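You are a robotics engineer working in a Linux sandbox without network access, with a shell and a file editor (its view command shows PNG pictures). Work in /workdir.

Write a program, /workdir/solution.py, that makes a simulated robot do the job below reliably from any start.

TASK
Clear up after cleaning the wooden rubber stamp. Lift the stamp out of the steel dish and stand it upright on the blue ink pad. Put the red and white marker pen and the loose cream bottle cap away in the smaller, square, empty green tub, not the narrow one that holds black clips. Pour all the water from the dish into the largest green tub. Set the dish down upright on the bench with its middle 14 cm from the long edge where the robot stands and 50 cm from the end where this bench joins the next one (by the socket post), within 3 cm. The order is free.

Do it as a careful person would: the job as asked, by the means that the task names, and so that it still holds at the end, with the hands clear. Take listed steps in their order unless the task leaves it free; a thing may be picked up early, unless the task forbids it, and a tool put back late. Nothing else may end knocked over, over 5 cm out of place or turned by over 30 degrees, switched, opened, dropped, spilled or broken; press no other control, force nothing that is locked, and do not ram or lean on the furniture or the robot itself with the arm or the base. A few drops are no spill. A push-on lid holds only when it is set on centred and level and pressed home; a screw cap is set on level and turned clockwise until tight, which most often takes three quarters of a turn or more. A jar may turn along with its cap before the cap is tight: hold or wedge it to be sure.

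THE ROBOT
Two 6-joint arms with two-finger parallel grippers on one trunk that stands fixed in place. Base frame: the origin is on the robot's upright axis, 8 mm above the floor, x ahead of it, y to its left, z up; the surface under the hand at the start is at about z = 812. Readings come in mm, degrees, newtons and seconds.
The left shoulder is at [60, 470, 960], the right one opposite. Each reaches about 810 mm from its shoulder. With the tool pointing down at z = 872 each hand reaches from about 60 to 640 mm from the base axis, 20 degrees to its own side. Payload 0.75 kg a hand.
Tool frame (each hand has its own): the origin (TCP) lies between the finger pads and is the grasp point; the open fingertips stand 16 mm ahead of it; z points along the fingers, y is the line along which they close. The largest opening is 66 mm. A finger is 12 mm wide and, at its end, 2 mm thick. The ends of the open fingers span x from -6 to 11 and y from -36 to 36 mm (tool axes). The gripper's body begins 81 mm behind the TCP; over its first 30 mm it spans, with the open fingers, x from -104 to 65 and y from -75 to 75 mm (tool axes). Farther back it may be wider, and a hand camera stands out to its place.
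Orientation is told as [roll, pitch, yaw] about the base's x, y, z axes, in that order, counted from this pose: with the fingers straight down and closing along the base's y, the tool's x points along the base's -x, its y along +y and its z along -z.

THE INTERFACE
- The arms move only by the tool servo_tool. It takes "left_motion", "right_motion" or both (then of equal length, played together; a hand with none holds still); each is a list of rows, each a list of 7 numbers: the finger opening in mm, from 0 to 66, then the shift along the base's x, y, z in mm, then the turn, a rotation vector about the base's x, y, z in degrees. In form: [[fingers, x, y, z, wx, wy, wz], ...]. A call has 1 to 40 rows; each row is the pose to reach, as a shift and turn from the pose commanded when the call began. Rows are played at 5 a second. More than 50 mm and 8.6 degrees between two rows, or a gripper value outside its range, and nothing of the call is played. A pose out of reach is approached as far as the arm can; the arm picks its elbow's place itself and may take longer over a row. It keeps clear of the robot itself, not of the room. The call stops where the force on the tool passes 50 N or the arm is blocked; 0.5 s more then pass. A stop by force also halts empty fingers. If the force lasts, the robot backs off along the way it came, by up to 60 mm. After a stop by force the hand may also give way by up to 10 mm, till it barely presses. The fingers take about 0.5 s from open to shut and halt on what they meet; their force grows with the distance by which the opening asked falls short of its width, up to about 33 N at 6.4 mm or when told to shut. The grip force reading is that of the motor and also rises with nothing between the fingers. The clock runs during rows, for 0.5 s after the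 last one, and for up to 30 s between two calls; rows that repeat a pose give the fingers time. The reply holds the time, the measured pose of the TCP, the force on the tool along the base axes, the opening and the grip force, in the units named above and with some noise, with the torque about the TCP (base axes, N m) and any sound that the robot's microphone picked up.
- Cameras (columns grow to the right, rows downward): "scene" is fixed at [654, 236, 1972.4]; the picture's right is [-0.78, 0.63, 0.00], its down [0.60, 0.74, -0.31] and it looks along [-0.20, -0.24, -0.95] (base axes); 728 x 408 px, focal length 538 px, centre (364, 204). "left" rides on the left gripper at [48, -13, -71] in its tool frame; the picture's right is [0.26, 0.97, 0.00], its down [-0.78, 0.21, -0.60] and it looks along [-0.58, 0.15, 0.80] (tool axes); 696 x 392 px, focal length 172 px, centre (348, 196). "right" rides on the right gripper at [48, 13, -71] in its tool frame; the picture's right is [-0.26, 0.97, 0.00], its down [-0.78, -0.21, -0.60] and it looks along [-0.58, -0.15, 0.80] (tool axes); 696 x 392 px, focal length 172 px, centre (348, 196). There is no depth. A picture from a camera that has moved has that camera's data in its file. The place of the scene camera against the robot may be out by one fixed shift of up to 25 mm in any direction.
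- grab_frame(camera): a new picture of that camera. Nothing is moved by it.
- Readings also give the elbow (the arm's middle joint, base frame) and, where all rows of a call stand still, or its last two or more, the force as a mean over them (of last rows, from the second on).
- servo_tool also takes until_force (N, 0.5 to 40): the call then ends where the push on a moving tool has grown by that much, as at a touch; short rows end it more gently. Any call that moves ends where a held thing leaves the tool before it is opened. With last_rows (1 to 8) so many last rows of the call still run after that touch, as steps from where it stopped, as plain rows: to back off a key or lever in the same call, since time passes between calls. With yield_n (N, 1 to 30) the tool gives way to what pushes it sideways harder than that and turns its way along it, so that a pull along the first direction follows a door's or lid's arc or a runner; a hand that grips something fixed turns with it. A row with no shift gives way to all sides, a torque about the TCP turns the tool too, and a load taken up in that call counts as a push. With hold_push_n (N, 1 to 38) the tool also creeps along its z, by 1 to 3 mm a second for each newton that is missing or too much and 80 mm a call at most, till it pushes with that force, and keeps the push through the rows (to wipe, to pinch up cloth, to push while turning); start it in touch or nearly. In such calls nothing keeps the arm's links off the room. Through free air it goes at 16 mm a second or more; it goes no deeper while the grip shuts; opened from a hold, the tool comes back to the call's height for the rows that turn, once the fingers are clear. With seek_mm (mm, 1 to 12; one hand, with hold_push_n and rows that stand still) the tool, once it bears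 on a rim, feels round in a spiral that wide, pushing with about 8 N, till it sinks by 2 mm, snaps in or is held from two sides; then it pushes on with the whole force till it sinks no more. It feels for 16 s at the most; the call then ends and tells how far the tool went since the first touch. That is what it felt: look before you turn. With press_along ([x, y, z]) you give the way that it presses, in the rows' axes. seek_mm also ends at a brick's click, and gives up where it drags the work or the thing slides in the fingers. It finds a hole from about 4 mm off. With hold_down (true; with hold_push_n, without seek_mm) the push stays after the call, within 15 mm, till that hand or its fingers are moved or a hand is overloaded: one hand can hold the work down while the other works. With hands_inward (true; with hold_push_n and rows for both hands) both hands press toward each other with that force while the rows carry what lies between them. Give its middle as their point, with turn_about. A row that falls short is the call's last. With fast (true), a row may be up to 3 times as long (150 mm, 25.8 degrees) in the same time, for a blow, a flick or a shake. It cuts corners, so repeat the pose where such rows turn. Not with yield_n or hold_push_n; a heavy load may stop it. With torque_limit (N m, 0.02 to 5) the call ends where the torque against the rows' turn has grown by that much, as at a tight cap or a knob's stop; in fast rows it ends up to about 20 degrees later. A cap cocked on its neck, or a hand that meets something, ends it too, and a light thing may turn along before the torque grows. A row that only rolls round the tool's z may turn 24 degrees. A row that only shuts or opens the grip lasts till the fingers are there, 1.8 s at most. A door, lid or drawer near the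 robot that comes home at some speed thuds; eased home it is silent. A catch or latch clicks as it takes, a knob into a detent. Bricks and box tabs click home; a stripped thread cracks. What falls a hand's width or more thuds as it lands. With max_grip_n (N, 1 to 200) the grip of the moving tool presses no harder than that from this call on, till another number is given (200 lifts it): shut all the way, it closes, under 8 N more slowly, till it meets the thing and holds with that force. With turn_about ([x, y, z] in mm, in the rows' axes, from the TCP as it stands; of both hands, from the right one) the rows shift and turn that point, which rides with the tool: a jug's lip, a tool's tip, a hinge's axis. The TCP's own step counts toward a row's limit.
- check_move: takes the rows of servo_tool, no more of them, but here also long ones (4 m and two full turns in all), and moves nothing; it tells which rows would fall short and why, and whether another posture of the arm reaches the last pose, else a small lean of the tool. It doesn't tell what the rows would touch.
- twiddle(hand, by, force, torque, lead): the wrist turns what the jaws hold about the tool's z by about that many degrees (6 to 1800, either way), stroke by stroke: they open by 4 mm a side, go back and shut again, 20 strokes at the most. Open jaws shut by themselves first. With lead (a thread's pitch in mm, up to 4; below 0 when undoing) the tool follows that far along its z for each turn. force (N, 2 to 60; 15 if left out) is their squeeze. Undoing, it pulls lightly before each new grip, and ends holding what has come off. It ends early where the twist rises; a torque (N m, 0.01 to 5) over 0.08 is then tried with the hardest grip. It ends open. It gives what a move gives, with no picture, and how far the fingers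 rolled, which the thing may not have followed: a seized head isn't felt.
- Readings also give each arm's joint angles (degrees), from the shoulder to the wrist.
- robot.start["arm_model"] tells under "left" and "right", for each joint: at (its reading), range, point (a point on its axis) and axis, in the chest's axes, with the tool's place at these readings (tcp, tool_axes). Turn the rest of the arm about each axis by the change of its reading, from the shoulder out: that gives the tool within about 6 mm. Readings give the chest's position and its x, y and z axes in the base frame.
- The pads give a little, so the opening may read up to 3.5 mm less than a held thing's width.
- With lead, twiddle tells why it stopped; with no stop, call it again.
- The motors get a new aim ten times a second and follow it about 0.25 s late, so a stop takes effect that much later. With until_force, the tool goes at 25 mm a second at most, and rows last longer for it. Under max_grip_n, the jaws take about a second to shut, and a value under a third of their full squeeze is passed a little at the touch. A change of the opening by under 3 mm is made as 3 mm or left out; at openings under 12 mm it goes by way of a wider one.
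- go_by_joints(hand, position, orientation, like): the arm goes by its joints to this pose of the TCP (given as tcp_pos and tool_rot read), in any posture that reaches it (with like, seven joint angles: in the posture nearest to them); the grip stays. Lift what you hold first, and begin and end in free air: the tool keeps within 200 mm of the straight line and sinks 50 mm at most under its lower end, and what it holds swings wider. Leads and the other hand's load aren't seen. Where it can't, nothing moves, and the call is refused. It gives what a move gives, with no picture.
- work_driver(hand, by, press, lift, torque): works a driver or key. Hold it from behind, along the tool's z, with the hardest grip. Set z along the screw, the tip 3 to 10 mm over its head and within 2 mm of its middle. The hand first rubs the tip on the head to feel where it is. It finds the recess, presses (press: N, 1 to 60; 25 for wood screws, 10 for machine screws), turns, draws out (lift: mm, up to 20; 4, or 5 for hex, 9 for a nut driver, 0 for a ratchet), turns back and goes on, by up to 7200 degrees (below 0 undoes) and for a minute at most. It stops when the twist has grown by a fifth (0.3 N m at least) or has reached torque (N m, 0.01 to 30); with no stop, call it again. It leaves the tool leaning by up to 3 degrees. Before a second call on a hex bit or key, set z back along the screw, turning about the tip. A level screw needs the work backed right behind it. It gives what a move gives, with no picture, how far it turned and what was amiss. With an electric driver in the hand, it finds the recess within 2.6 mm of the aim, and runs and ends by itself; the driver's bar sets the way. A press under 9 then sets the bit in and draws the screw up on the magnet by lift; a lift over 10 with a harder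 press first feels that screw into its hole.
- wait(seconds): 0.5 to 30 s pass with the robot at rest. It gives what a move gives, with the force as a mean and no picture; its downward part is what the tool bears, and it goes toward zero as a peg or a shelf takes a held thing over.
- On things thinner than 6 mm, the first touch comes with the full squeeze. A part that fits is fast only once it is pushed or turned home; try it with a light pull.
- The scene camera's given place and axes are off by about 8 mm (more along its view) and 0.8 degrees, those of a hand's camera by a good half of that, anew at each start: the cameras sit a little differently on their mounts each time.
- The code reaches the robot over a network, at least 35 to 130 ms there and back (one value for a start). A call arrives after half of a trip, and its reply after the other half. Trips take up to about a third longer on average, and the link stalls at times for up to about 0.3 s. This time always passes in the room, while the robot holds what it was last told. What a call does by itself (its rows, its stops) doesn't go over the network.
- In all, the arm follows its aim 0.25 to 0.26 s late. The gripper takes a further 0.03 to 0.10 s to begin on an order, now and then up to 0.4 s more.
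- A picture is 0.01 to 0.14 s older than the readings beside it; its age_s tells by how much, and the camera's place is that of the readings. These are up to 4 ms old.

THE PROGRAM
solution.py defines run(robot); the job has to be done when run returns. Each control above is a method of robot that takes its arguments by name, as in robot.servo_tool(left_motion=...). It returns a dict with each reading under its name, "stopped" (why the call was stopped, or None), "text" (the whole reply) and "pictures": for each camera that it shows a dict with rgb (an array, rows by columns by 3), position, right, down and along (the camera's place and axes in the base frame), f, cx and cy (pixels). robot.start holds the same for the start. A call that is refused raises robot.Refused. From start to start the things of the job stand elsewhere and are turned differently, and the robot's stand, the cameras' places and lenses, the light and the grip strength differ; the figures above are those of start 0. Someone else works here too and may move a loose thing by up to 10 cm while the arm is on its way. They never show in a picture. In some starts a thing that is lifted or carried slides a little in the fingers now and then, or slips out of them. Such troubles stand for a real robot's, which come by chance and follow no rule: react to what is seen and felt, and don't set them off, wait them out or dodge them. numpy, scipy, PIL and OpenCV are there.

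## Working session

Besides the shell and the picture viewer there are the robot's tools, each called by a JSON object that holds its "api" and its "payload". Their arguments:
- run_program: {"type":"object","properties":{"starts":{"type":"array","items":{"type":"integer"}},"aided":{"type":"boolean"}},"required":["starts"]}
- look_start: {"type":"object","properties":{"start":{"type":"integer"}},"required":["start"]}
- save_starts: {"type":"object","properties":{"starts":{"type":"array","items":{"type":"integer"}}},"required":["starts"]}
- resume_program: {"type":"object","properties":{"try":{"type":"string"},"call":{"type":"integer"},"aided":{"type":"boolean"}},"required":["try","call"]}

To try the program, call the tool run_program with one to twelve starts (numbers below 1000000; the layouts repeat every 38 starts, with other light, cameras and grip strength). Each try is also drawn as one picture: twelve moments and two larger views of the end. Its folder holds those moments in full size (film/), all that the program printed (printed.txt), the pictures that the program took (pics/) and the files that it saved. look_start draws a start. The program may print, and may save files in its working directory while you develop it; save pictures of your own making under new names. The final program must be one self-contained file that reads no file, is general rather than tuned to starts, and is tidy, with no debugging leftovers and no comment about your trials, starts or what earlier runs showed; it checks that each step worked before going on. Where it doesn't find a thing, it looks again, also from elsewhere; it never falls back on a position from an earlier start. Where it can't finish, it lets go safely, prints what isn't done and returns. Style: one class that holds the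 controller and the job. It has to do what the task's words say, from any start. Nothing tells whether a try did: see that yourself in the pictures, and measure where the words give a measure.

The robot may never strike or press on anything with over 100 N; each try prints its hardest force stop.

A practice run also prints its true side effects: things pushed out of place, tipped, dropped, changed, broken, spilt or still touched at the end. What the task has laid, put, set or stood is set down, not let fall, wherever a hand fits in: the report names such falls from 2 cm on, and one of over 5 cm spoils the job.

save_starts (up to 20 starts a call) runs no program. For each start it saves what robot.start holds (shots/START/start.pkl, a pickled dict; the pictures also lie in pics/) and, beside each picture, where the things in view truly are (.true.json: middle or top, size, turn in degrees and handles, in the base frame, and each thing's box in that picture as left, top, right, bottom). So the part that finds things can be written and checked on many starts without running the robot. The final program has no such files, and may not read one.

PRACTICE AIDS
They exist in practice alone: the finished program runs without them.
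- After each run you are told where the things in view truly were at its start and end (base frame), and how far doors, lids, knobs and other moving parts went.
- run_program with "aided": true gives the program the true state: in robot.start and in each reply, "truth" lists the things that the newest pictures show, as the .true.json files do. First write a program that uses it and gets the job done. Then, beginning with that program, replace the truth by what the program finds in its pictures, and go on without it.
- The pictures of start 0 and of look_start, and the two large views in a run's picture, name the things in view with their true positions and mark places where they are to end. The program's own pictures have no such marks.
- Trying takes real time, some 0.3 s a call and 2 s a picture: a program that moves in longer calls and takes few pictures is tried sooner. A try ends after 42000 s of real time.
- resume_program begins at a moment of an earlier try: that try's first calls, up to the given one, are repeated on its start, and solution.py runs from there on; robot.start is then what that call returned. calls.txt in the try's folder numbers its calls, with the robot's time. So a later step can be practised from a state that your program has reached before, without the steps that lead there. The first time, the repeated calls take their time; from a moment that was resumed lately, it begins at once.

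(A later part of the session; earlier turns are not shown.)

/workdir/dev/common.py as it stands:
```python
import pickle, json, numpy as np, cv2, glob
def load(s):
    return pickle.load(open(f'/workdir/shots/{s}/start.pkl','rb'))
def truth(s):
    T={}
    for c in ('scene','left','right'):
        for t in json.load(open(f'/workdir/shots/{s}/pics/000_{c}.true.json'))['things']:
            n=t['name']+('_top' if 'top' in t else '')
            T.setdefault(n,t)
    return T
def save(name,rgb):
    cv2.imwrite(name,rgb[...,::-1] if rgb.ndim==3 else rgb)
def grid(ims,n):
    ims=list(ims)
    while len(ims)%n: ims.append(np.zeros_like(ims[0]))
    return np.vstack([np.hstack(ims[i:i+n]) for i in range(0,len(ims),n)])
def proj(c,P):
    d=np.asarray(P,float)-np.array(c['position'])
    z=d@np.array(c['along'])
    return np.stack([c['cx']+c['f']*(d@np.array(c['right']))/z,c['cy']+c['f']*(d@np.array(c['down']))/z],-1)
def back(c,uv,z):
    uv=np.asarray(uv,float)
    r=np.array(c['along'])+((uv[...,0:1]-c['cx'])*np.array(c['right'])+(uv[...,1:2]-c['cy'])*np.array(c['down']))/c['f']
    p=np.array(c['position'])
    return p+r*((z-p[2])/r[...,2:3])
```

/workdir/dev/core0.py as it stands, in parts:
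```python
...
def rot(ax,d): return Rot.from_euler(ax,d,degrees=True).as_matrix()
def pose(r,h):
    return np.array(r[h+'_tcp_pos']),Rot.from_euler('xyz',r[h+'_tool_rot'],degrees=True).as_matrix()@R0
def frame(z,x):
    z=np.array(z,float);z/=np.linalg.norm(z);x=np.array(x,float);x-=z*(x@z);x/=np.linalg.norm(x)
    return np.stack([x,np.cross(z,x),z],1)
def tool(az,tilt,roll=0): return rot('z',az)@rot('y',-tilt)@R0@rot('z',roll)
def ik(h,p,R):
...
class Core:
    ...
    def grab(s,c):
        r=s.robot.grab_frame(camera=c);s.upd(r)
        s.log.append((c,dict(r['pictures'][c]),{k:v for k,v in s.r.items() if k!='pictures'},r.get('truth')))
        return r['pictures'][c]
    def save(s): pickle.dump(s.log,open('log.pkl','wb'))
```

View /workdir/tmp/a.png

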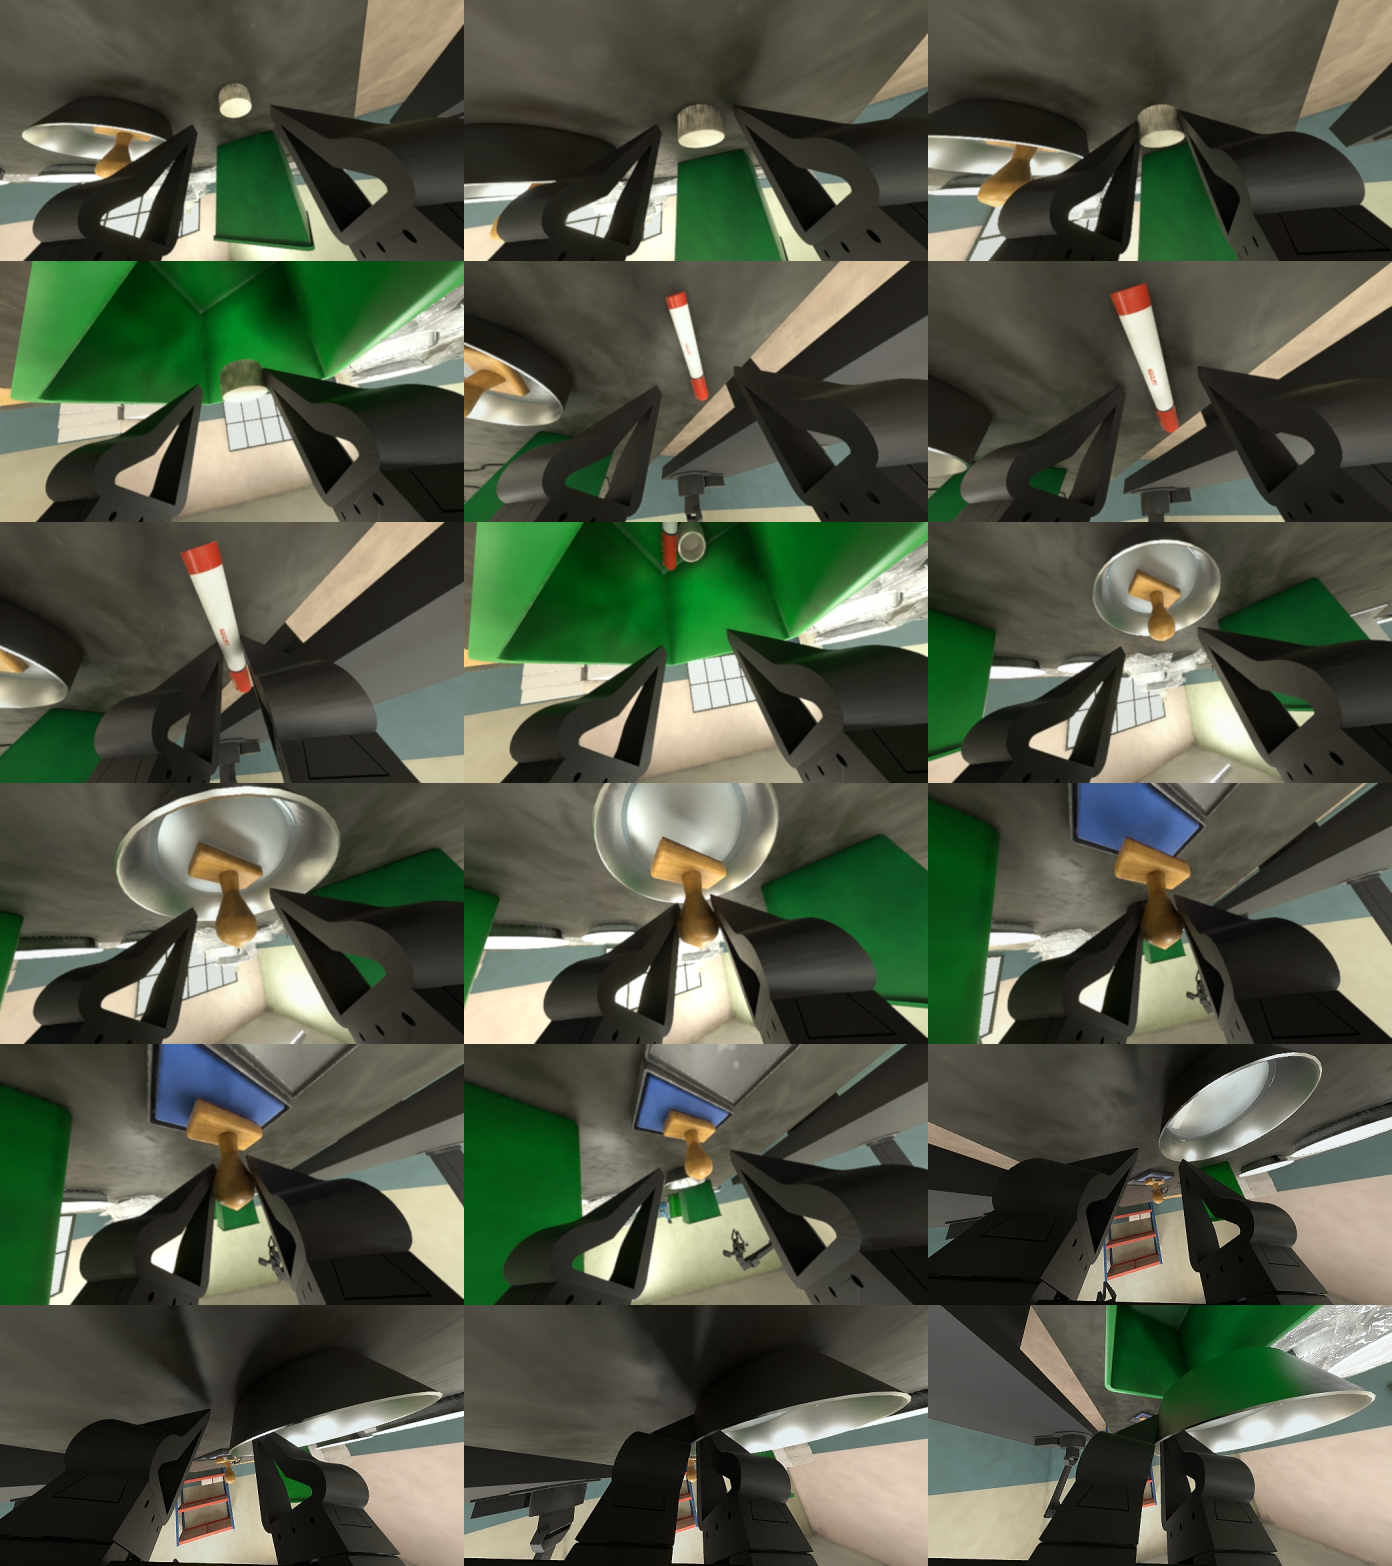

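```bash
cd /workdir
cat dev/core0.py > solution.py; cat >> solution.py <<'E'
def run(robot):
    c=Core(robot);A=np.array;h='left';c.g[h]=0
    u=A([-1,0,0.]);n=A([0,0,1.]);t=A([0,-1,0.]);w=np.radians(20);f=np.radians(35)
    down=-n*np.cos(w)-u*np.sin(w)
    R=frame(down*np.cos(f)+t*np.sin(f),down*np.sin(f)-t*np.cos(f))
    c.cmd[h]=(A([521-64,283-30,1110.]),R)
    c.cmd['right']=(A([300,-470,1160.]),tool(0,0))
    J=[]
    def go(h,*a,**k):
        c.go(h,*a,**k);J.append((h,c.cmd[h],c.r[h+'_joint angles']))
    lip=A([64,-68,8.])
    for a in (0,20,35,50,65,80,95,110):
        M=rot('x',a)
        go(h,A([521,283,1100-min(a,60)])-M@lip,M@R,v=15,w=4);c.grab(h);print(c.T['cleaner dish'],c.r.get('heard'))
        if a in(50,65,110): c.grab('scene')
    go(h,A([521,283,1060])-rot('x',55)@lip,rot('x',55)@R)
    go(h,A([521,283,1110])-lip,R);c.grab(h);c.grab('scene')
    go(h,[426-64,50,1100],R)
    go(h,[426-64,65,870],R)
    for z in (860,855,850,845,840,835,830,825): go(h,[426-64,65,z],R);print(c.T['cleaner dish'])
    go(h,[426-64,65,847],R,g=25,hold=4);c.grab(h)
    go(h,[426-64-15,65,920],R);c.grab(h)
    go(h,[426-64-15,65,1100],R)
    go(h,[300,470,1160],tool(0,0));c.grab('scene')
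    rng=np.random.default_rng(0)
    for i in range(8):
        p=A([450,-150,1100])+rng.uniform(-60,60,3)*[1,1,.5];az=40+rng.uniform(-25,25);tl=rng.uniform(30,50);ro=rng.uniform(-30,30)
        go('right',p,tool(az,tl,ro),quiet=True,hold=i%3)
        for j in range(3):
            go('right',p+rng.uniform(-25,25,3),tool(az+rng.uniform(-4,4),tl+rng.uniform(-4,4),ro+rng.uniform(-4,4)),v=[30,15,6][j],quiet=True,hold=i%3)
    pickle.dump(J,open('J.pkl','wb'))
    c.save()
E
```

```text
(no output)
```

{"api": "resume_program", "payload": {"try": "006_start0", "call": 80, "aided": true}}

```text
start 0: the program ran to its end; ended at 196 s after 72 calls; force stops 0; side effects: none; picture: runs/007_start0/film.png
truly, at the start (base frame, mm): rubber stamp middle [546.0, -16.0, 855.0], turned 90.0 degrees; ink pad top [518.0, -269.0, 826.0], turned 145.0 degrees; marker pen middle [355.0, -119.0, 821.0], turned 131.0 degrees; square green parts tub middle [729.0, -305.0, 897.0], turned 123.0 degrees; bottle cap middle [406.0, 65.0, 823.0], turned 90.0 degrees; cleaner dish middle [546.0, -16.0, 833.0], turned 90.0 degrees; large green parts tub middle [521.0, 283.0, 907.0], turned -105.0 degrees; black packing bench top [803.0, -438.0, 812.0], turned 90.0 degrees; spring clip middle [568.0, -540.0, 819.0], turned 27.0 degrees; spring clip middle [567.0, -556.0, 821.0], turned 28.0 degrees; ink pad middle [497.0, -298.0, 820.0], turned 145.0 degrees; spring clip middle [563.0, -585.0, 820.0], turned -21.0 degrees; spring clip middle [587.0, -560.0, 825.0], turned 73.0 degrees
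truly, at the end (base frame, mm): rubber stamp middle [514.0, -264.0, 865.0], turned 147.0 degrees; ink pad top [518.0, -269.0, 826.0], turned 145.0 degrees; marker pen middle [730.0, -308.0, 824.0], turned -7.0 degrees; square green parts tub middle [729.0, -305.0, 897.0], turned 123.0 degrees; bottle cap middle [762.0, -282.0, 827.0], turned -41.0 degrees; cleaner dish middle [422.0, 59.0, 833.0], turned 88.0 degrees; large green parts tub middle [521.0, 283.0, 907.0], turned -105.0 degrees; ink pad middle [497.0, -298.0, 820.0], turned 145.0 degrees
truly, parts that move: spring clip turns from 0 (shut) to 140 (open) degrees: -0 at the start, -0 to -0 on the way, -0 at the end; spring clip turns from 0 (shut) to 140 (open) degrees: -0 at the start, -0 to -0 on the way, -0 at the end
3.2
127.0 l [358.6  63.7 861.7]  err [-3.4 -1.3  1.7] [-1.1 -0.7 -0.2] q4 113.6 F [2.2, -0.5, 4.2] g 2.4 33.0
{'name': 'cleaner dish', 'centre': [421.0, 62.0, 854.0], 'size': [136.0, 133.0, 43.0], 'yaw': 90.0, 'tilt': 6, 'foot_top_z': [824.0, 885.0]}
128.0 l [358.2  63.9 856.3]  err [-3.8 -1.1  1.3] [-1.1 -0.6 -0.3] q4 113.8 F [1.1, -0.4, 4.1] g 2.4 32.9
{'name': 'cleaner dish', 'centre': [421.0, 62.0, 849.0], 'size': [136.0, 133.0, 43.0], 'yaw': 90.0, 'tilt': 6, 'foot_top_z': [819.0, 880.0]}
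128.9 l [358.6  64.1 852. ]  err [-3.4 -0.9  2. ] [-1.2 -0.7 -0.2] q4 114.0 F [1.7, -0.5, 3.1] g 2.4 33.3
{'name': 'cleaner dish', 'centre': [421.0, 62.0, 845.0], 'size': [136.0, 133.0, 43.0], 'yaw': 90.0, 'tilt': 6, 'foot_top_z': [814.0, 876.0]}
129.9 l [358.6  64.1 846.6]  err [-3.4 -0.9  1.6] [-1.1 -0.7 -0.2] q4 114.1 F [1.6, -1.0, 2.5] g 2.4 33.0
{'name': 'cleaner dish', 'centre': [421.0, 61.0, 840.0], 'size': [136.0, 133.0, 43.0], 'yaw': 90.0, 'tilt': 6, 'foot_top_z': [809.0, 871.0]}
130.9 l [359.3  63.8 844.9]  err [-2.7 -1.2  4.9] [-1.5 -0.9 -0. ] q4 114.2 F [-1.0, 2.7, 6.6] g 2.4 33.2
{'name': 'cleaner dish', 'centre': [422.0, 61.0, 839.0], 'size': [136.0, 133.0, 43.0], 'yaw': 90.0, 'tilt': 6, 'foot_top_z': [807.0, 871.0]}
131.8 l [360.3  62.8 843.7]  err [-1.7 -2.2  8.7] [-1.9 -1.1 -0.1] q4 114.2 F [-4.6, 5.8, 10.9] g 2.4 33.5
{'name': 'cleaner dish', 'centre': [423.0, 60.0, 839.0], 'size': [136.0, 133.0, 43.0], 'yaw': 91.0, 'tilt': 6, 'foot_top_z': [808.0, 871.0]}
132.8 l [361.   62.3 843.4]  err [-1.  -2.7 13.4] [-2.3 -1.3 -0.1] q4 114.4 F [-6.7, 8.8, 15.0] g 2.6 33.4
{'name': 'cleaner dish', 'centre': [424.0, 60.0, 839.0], 'size': [136.0, 133.0, 43.0], 'yaw': 91.0, 'tilt': 6, 'foot_top_z': [808.0, 871.0]}
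133.7 l [361.5  61.4 841.7]  err [-0.5 -3.6 16.7] [-2.8 -1.6 -0.1] q4 114.5 F [-7.8, 10.9, 19.5] g 2.9 33.3
{'name': 'cleaner dish', 'centre': [424.0, 60.0, 839.0], 'size': [136.0, 133.0, 43.0], 'yaw': 93.0, 'tilt': 6, 'foot_top_z': [809.0, 870.0]}
135.3 l [359.   66.9 837.6]  err [-3.   1.9 -9.4] [-0.  -0.1  0.1] q4 113.9 F [1.6, -5.6, -4.8] g 24.4 0.0 left_mean force: [1.85, -5.66, -3.66] right_mean force: [0.99, 0.76, -7.95]
136.7 l [343.5  70.1 899.1]  err [ -3.5   5.1 -20.9] [ 1.2  0.7 -0.1] q4 113.3 F [-0.2, -0.1, -9.8] g 24.9 0.0
138.7 l [ 348.3   63.9 1078.8]  err [  1.3  -1.1 -21.2] [ 1.1  0.7 -0.3] q4 90.5 F [1.4, 0.1, -9.5] g 24.9 0.0
142.4 l [ 296.5  469.5 1159.5]  err [-3.5 -0.5 -0.5] [ 0.9 -0.8 -0.6] q4 91.8 F [-9.8, -0.6, -13.3] g 24.9 0.1
```

```bash
cd /workdir; head -20 runs/007_start0/printed.txt | sed 's/left_mean.*//;s/.size.*yaw/yaw/' | cut -c1-150; cd dev; python3 -c "
from common import *
from core0 import *
np.set_printoptions(linewidth=200,suppress=True)
L=pickle.load(open('../runs/007_start0/log.pkl','rb'))
ims=[cv2.resize(l[1]['rgb'],(464,261),interpolation=cv2.INTER_AREA) for l in L]
save('../tmp/a.png',grid([ims[i] for i in (1,2,3,4,5,7,9,10,11,12,14,15)],3))
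J=pickle.load(open('../runs/007_start0/J.pkl','rb'))
prev=None
for h,c,q in J[-32:-12]:
    q=np.delete(q,2);qc=ik(h,*c)
    if prev is not None: print(h[0],(qc-prev).round(1),(q-qc).round(1))
    prev=qc
"
```

```text
104.6 l [ 460.3  350.9 1077.6]  err [  3.3  -0.1 -14.4] [-0.6  1.2  0.1] q4 97.9 F [17.9, -1.9, 1.7] g 2.6 33.0
{'name': 'cleaner dish', 'centre': [522.0, 348.0, 1070.0], yaw': 90.0, 'tilt': 4, 'foot_top_z': [1042.0, 1098.0]} None
106.6 l [ 456.   350.6 1086.7]  err [-1.  1. -9.] [-0.9  0.8 -0.4] q4 90.5 F [-8.8, 2.0, -10.8] g 2.6 32.7
{'name': 'cleaner dish', 'centre': [517.0, 351.0, 1078.0], yaw': 89.0, 'tilt': 17, 'foot_top_z': [1035.0, 1121.0]} None
108.2 l [ 454.5  344.4 1093.3]  err [-2.5  1.1 -4.1] [-1.1  0.1 -0.6] q4 85.3 F [-15.4, 6.2, -11.3] g 2.6 32.4
{'name': 'cleaner dish', 'centre': [516.0, 347.0, 1086.0], yaw': 89.0, 'tilt': 32, 'foot_top_z': [1028.0, 1143.0]} None
109.8 l [ 454.3  333.6 1093.7]  err [-2.7  0.8 -3.2] [-1.2  0.4 -1.1] q4 80.3 F [-13.7, 9.2, -12.1] g 2.6 33.4
{'name': 'cleaner dish', 'centre': [516.0, 338.0, 1087.0], yaw': 89.0, 'tilt': 47, 'foot_top_z': [1021.0, 1154.0]} None
111.4 l [ 454.1  319.4 1095. ]  err [-2.9  0.4 -3.2] [-1.3  0.9 -1.3] q4 75.0 F [-14.2, 11.5, -11.0] g 2.4 33.1
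{'name': 'cleaner dish', 'centre': [516.0, 325.0, 1090.0], yaw': 87.0, 'tilt': 62, 'foot_top_z': [1019.0, 1161.0]} None
113.1 l [ 454.4  302.7 1101.1]  err [-2.6  0.  -4.5] [-1.3  0.8 -1.1] q4 68.9 F [-14.3, 14.4, -10.0] g 2.4 32.7
{'name': 'cleaner dish', 'centre': [517.0, 309.0, 1098.0], yaw': 85.0, 'tilt': 77, 'foot_top_z': [1027.0, 1170.0]} None
114.7 l [ 455.6  284.5 1104.4]  err [-1.4 -0.5 -4. ] [-1.1  1.2 -1.2] q4 63.4 F [-14.5, 18.1, -8.8] g 2.4 32.6
{'name': 'cleaner dish', 'centre': [518.0, 291.0, 1103.0], yaw': -62.0, 'tilt': 92, 'foot_top_z': [1032.0, 1173.0]} None
116.3 l [ 456.1  267.6 1101.9]  err [-0.9  0.3 -4.7] [-1.1  1.4 -1.2] q4 61.0 F [-14.0, 17.2, -6.0] g 2.4 32.9
{'name': 'cleaner dish', 'centre': [518.0, 273.0, 1101.0], yaw': -85.0, 'tilt': 107, 'foot_top_z': [1027.0, 1176.0]} None
118.7 l [ 459.7  324.2 1096.9]  err [  2.7  -4.4 -14.2] [ 0.1  1.7 -0.9] q4 74.5 F [18.5, -11.7, 7.3] g 2.4 32.8
121.1 l [ 460.1  350.5 1088.7]  err [  3.1  -0.5 -13.3] [-0.6  1.6 -0.4] q4 95.5 F [18.4, -0.7, 4.5] g 2.4 32.5
123.9 l [ 359.9   52.9 1093.4]  err [-2.1  2.9 -6.6] [-0.  -0.2 -0. ] q4 85.6 F [-9.8, 14.1, -7.9] g 2.4 33.0
126.1 l [358.2  63.5 871.4]  err [-3.8 -1.5  1.4] [-1.  -0.7 -0.4] q4 113.1 F [2.2, -1.2, 4.3] g 2.4 33.2
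r [-0.1  0.6  0.1  0.1 -4.3 -6.2] [ 0.3 -0.   0.4 -0.9  0.4  1.2]
r [-3.  -1.7  0.5 -2.3  2.3  7.7] [ 0.5  1.5 -0.1 -0.5  0.1  0.5]
r [ 5.1  0.5  5.5 -6.5 -0.7 11.7] [ 0.3  1.1  0.1 -1.4  0.2  1.5]
r [ -17.5    4.   -22.5   66.8   20.1 -114.7] [ 0.2 -0.3  1.1 -0.1 -0.6  0.3]
r [-1.9  1.4  1.7  3.2 -1.  -7.1] [ 0.3 -0.2  0.3 -0.  -0.4 -0.1]
r [ 4.6  0.3 -7.9 -6.2  2.9 11.7] [ 0.  -0.2  1.1  0.  -0.6 -0.1]
r [-4.4  0.2  3.7  3.8  2.5 -7.3] [ 0.1 -0.2  0.5  0.2 -0.8 -0. ]
r [ 28.4  -7.6  13.8 -56.3 -16.2  48.7] [ 0.   1.5 -0.2  0.3 -0.1 -0. ]
r [-1.9 -3.2  3.2  5.1 -0.  -9.9] [ 0.4  1.6 -0.2 -0.2 -0.1  0.3]
r [ 0.5  1.1  2.5 -3.6 -2.8 10.1] [-0.   0.6 -0.1  0.2  0.  -0.3]
r [ 6.5  4.6 -6.9 -8.8  5.2 14.1] [ 0.  -0.   0.7  0.2 -0.2 -0. ]
r [-12.6   5.8  -8.5  25.1  -1.9  17.8] [ 0.5 -0.1  1.1 -1.1 -0.   0.5]
r [-2.4  2.8 -6.2  2.4  2.8 -1.4] [ 0.5 -0.1  1.2 -1.  -0.3  1.1]
r [ 2.7 -0.2 -0.8  1.4  4.1 -2. ] [ 0.3  0.3  0.6 -1.1  0.   1.1]
r [ -1.    1.8   7.3  -2.3 -15.9   3.9] [ 0.4  0.1 -0.2 -0.4  0.4  0.5]
r [ -2.   -7.3  -2.3  17.2  16.6 -74.9] [ 0.   1.6  1.1  0.3 -0.3 -0.1]
r [ 0.6  5.3 -5.1 -0.3  0.2  3.8] [-0.2 -0.2  1.3  0.5 -0.5 -0.6]
r [ 4.3 -7.9  8.  -6.2 -3.2  2.7] [-0.2  1.6  0.5  0.7 -0.3 -0.8]
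r [-5.2  3.1 -6.6  4.4  2.9 -6. ] [ 0.3  0.1  0.7 -0.  -0.2  0.2]
```

View /workdir/tmp/a.png

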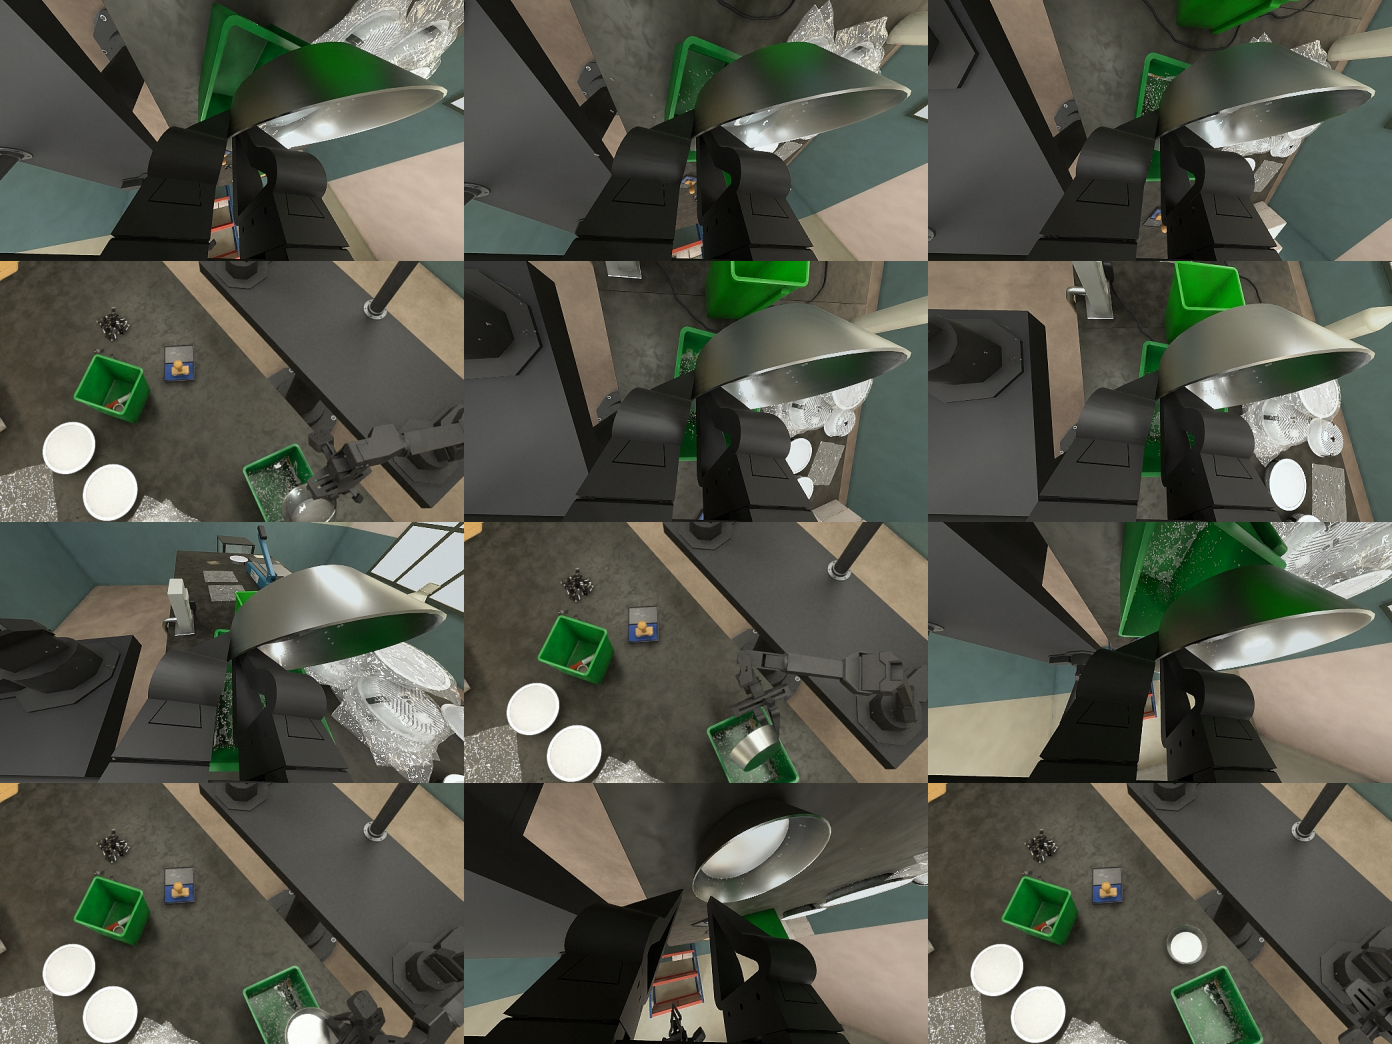

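```bash
cd /workdir
cd dev; cat >> common.py <<'E'
def bench(T):
    """true corner (edge x seam), yaw matrix, z; yaw refined from the cap's fixed place"""
    b=T['black packing bench_top'];c=np.array(b['top'][:2]);v=np.array(T['bottle cap']['centre'][:2])-c
    a=np.arctan2(v[1],v[0])-np.arctan2(500,-400)
    R=np.array([[np.cos(a),-np.sin(a)],[np.sin(a),np.cos(a)]])
    return c+R@[-520,1000],R,b['top'][2]
E
python3 -c "
from common import *
ims=[]
for s in range(24):
    T=truth(s);o,R,z=bench(T);c=load(s)['pictures']['left']
    X,Y=np.mgrid[-60:280:1.5,-170:190:1.5]
    P=np.dstack([np.dstack([X,Y])@R.T+o,X*0+z]);uv=proj(c,P).astype('float32')
    im=cv2.remap(c['rgb'],uv[...,0],uv[...,1],cv2.INTER_CUBIC);im=np.clip(im*1.8,0,255).astype('uint8')
    cv2.drawMarker(im,(113,40),(255,0,0),0,9);cv2.putText(im,str(s),(2,14),0,.5,(255,0,0));ims.append(im)
save('../tmp/a.png',grid(ims,6))
"
```

```text
(no output)
```

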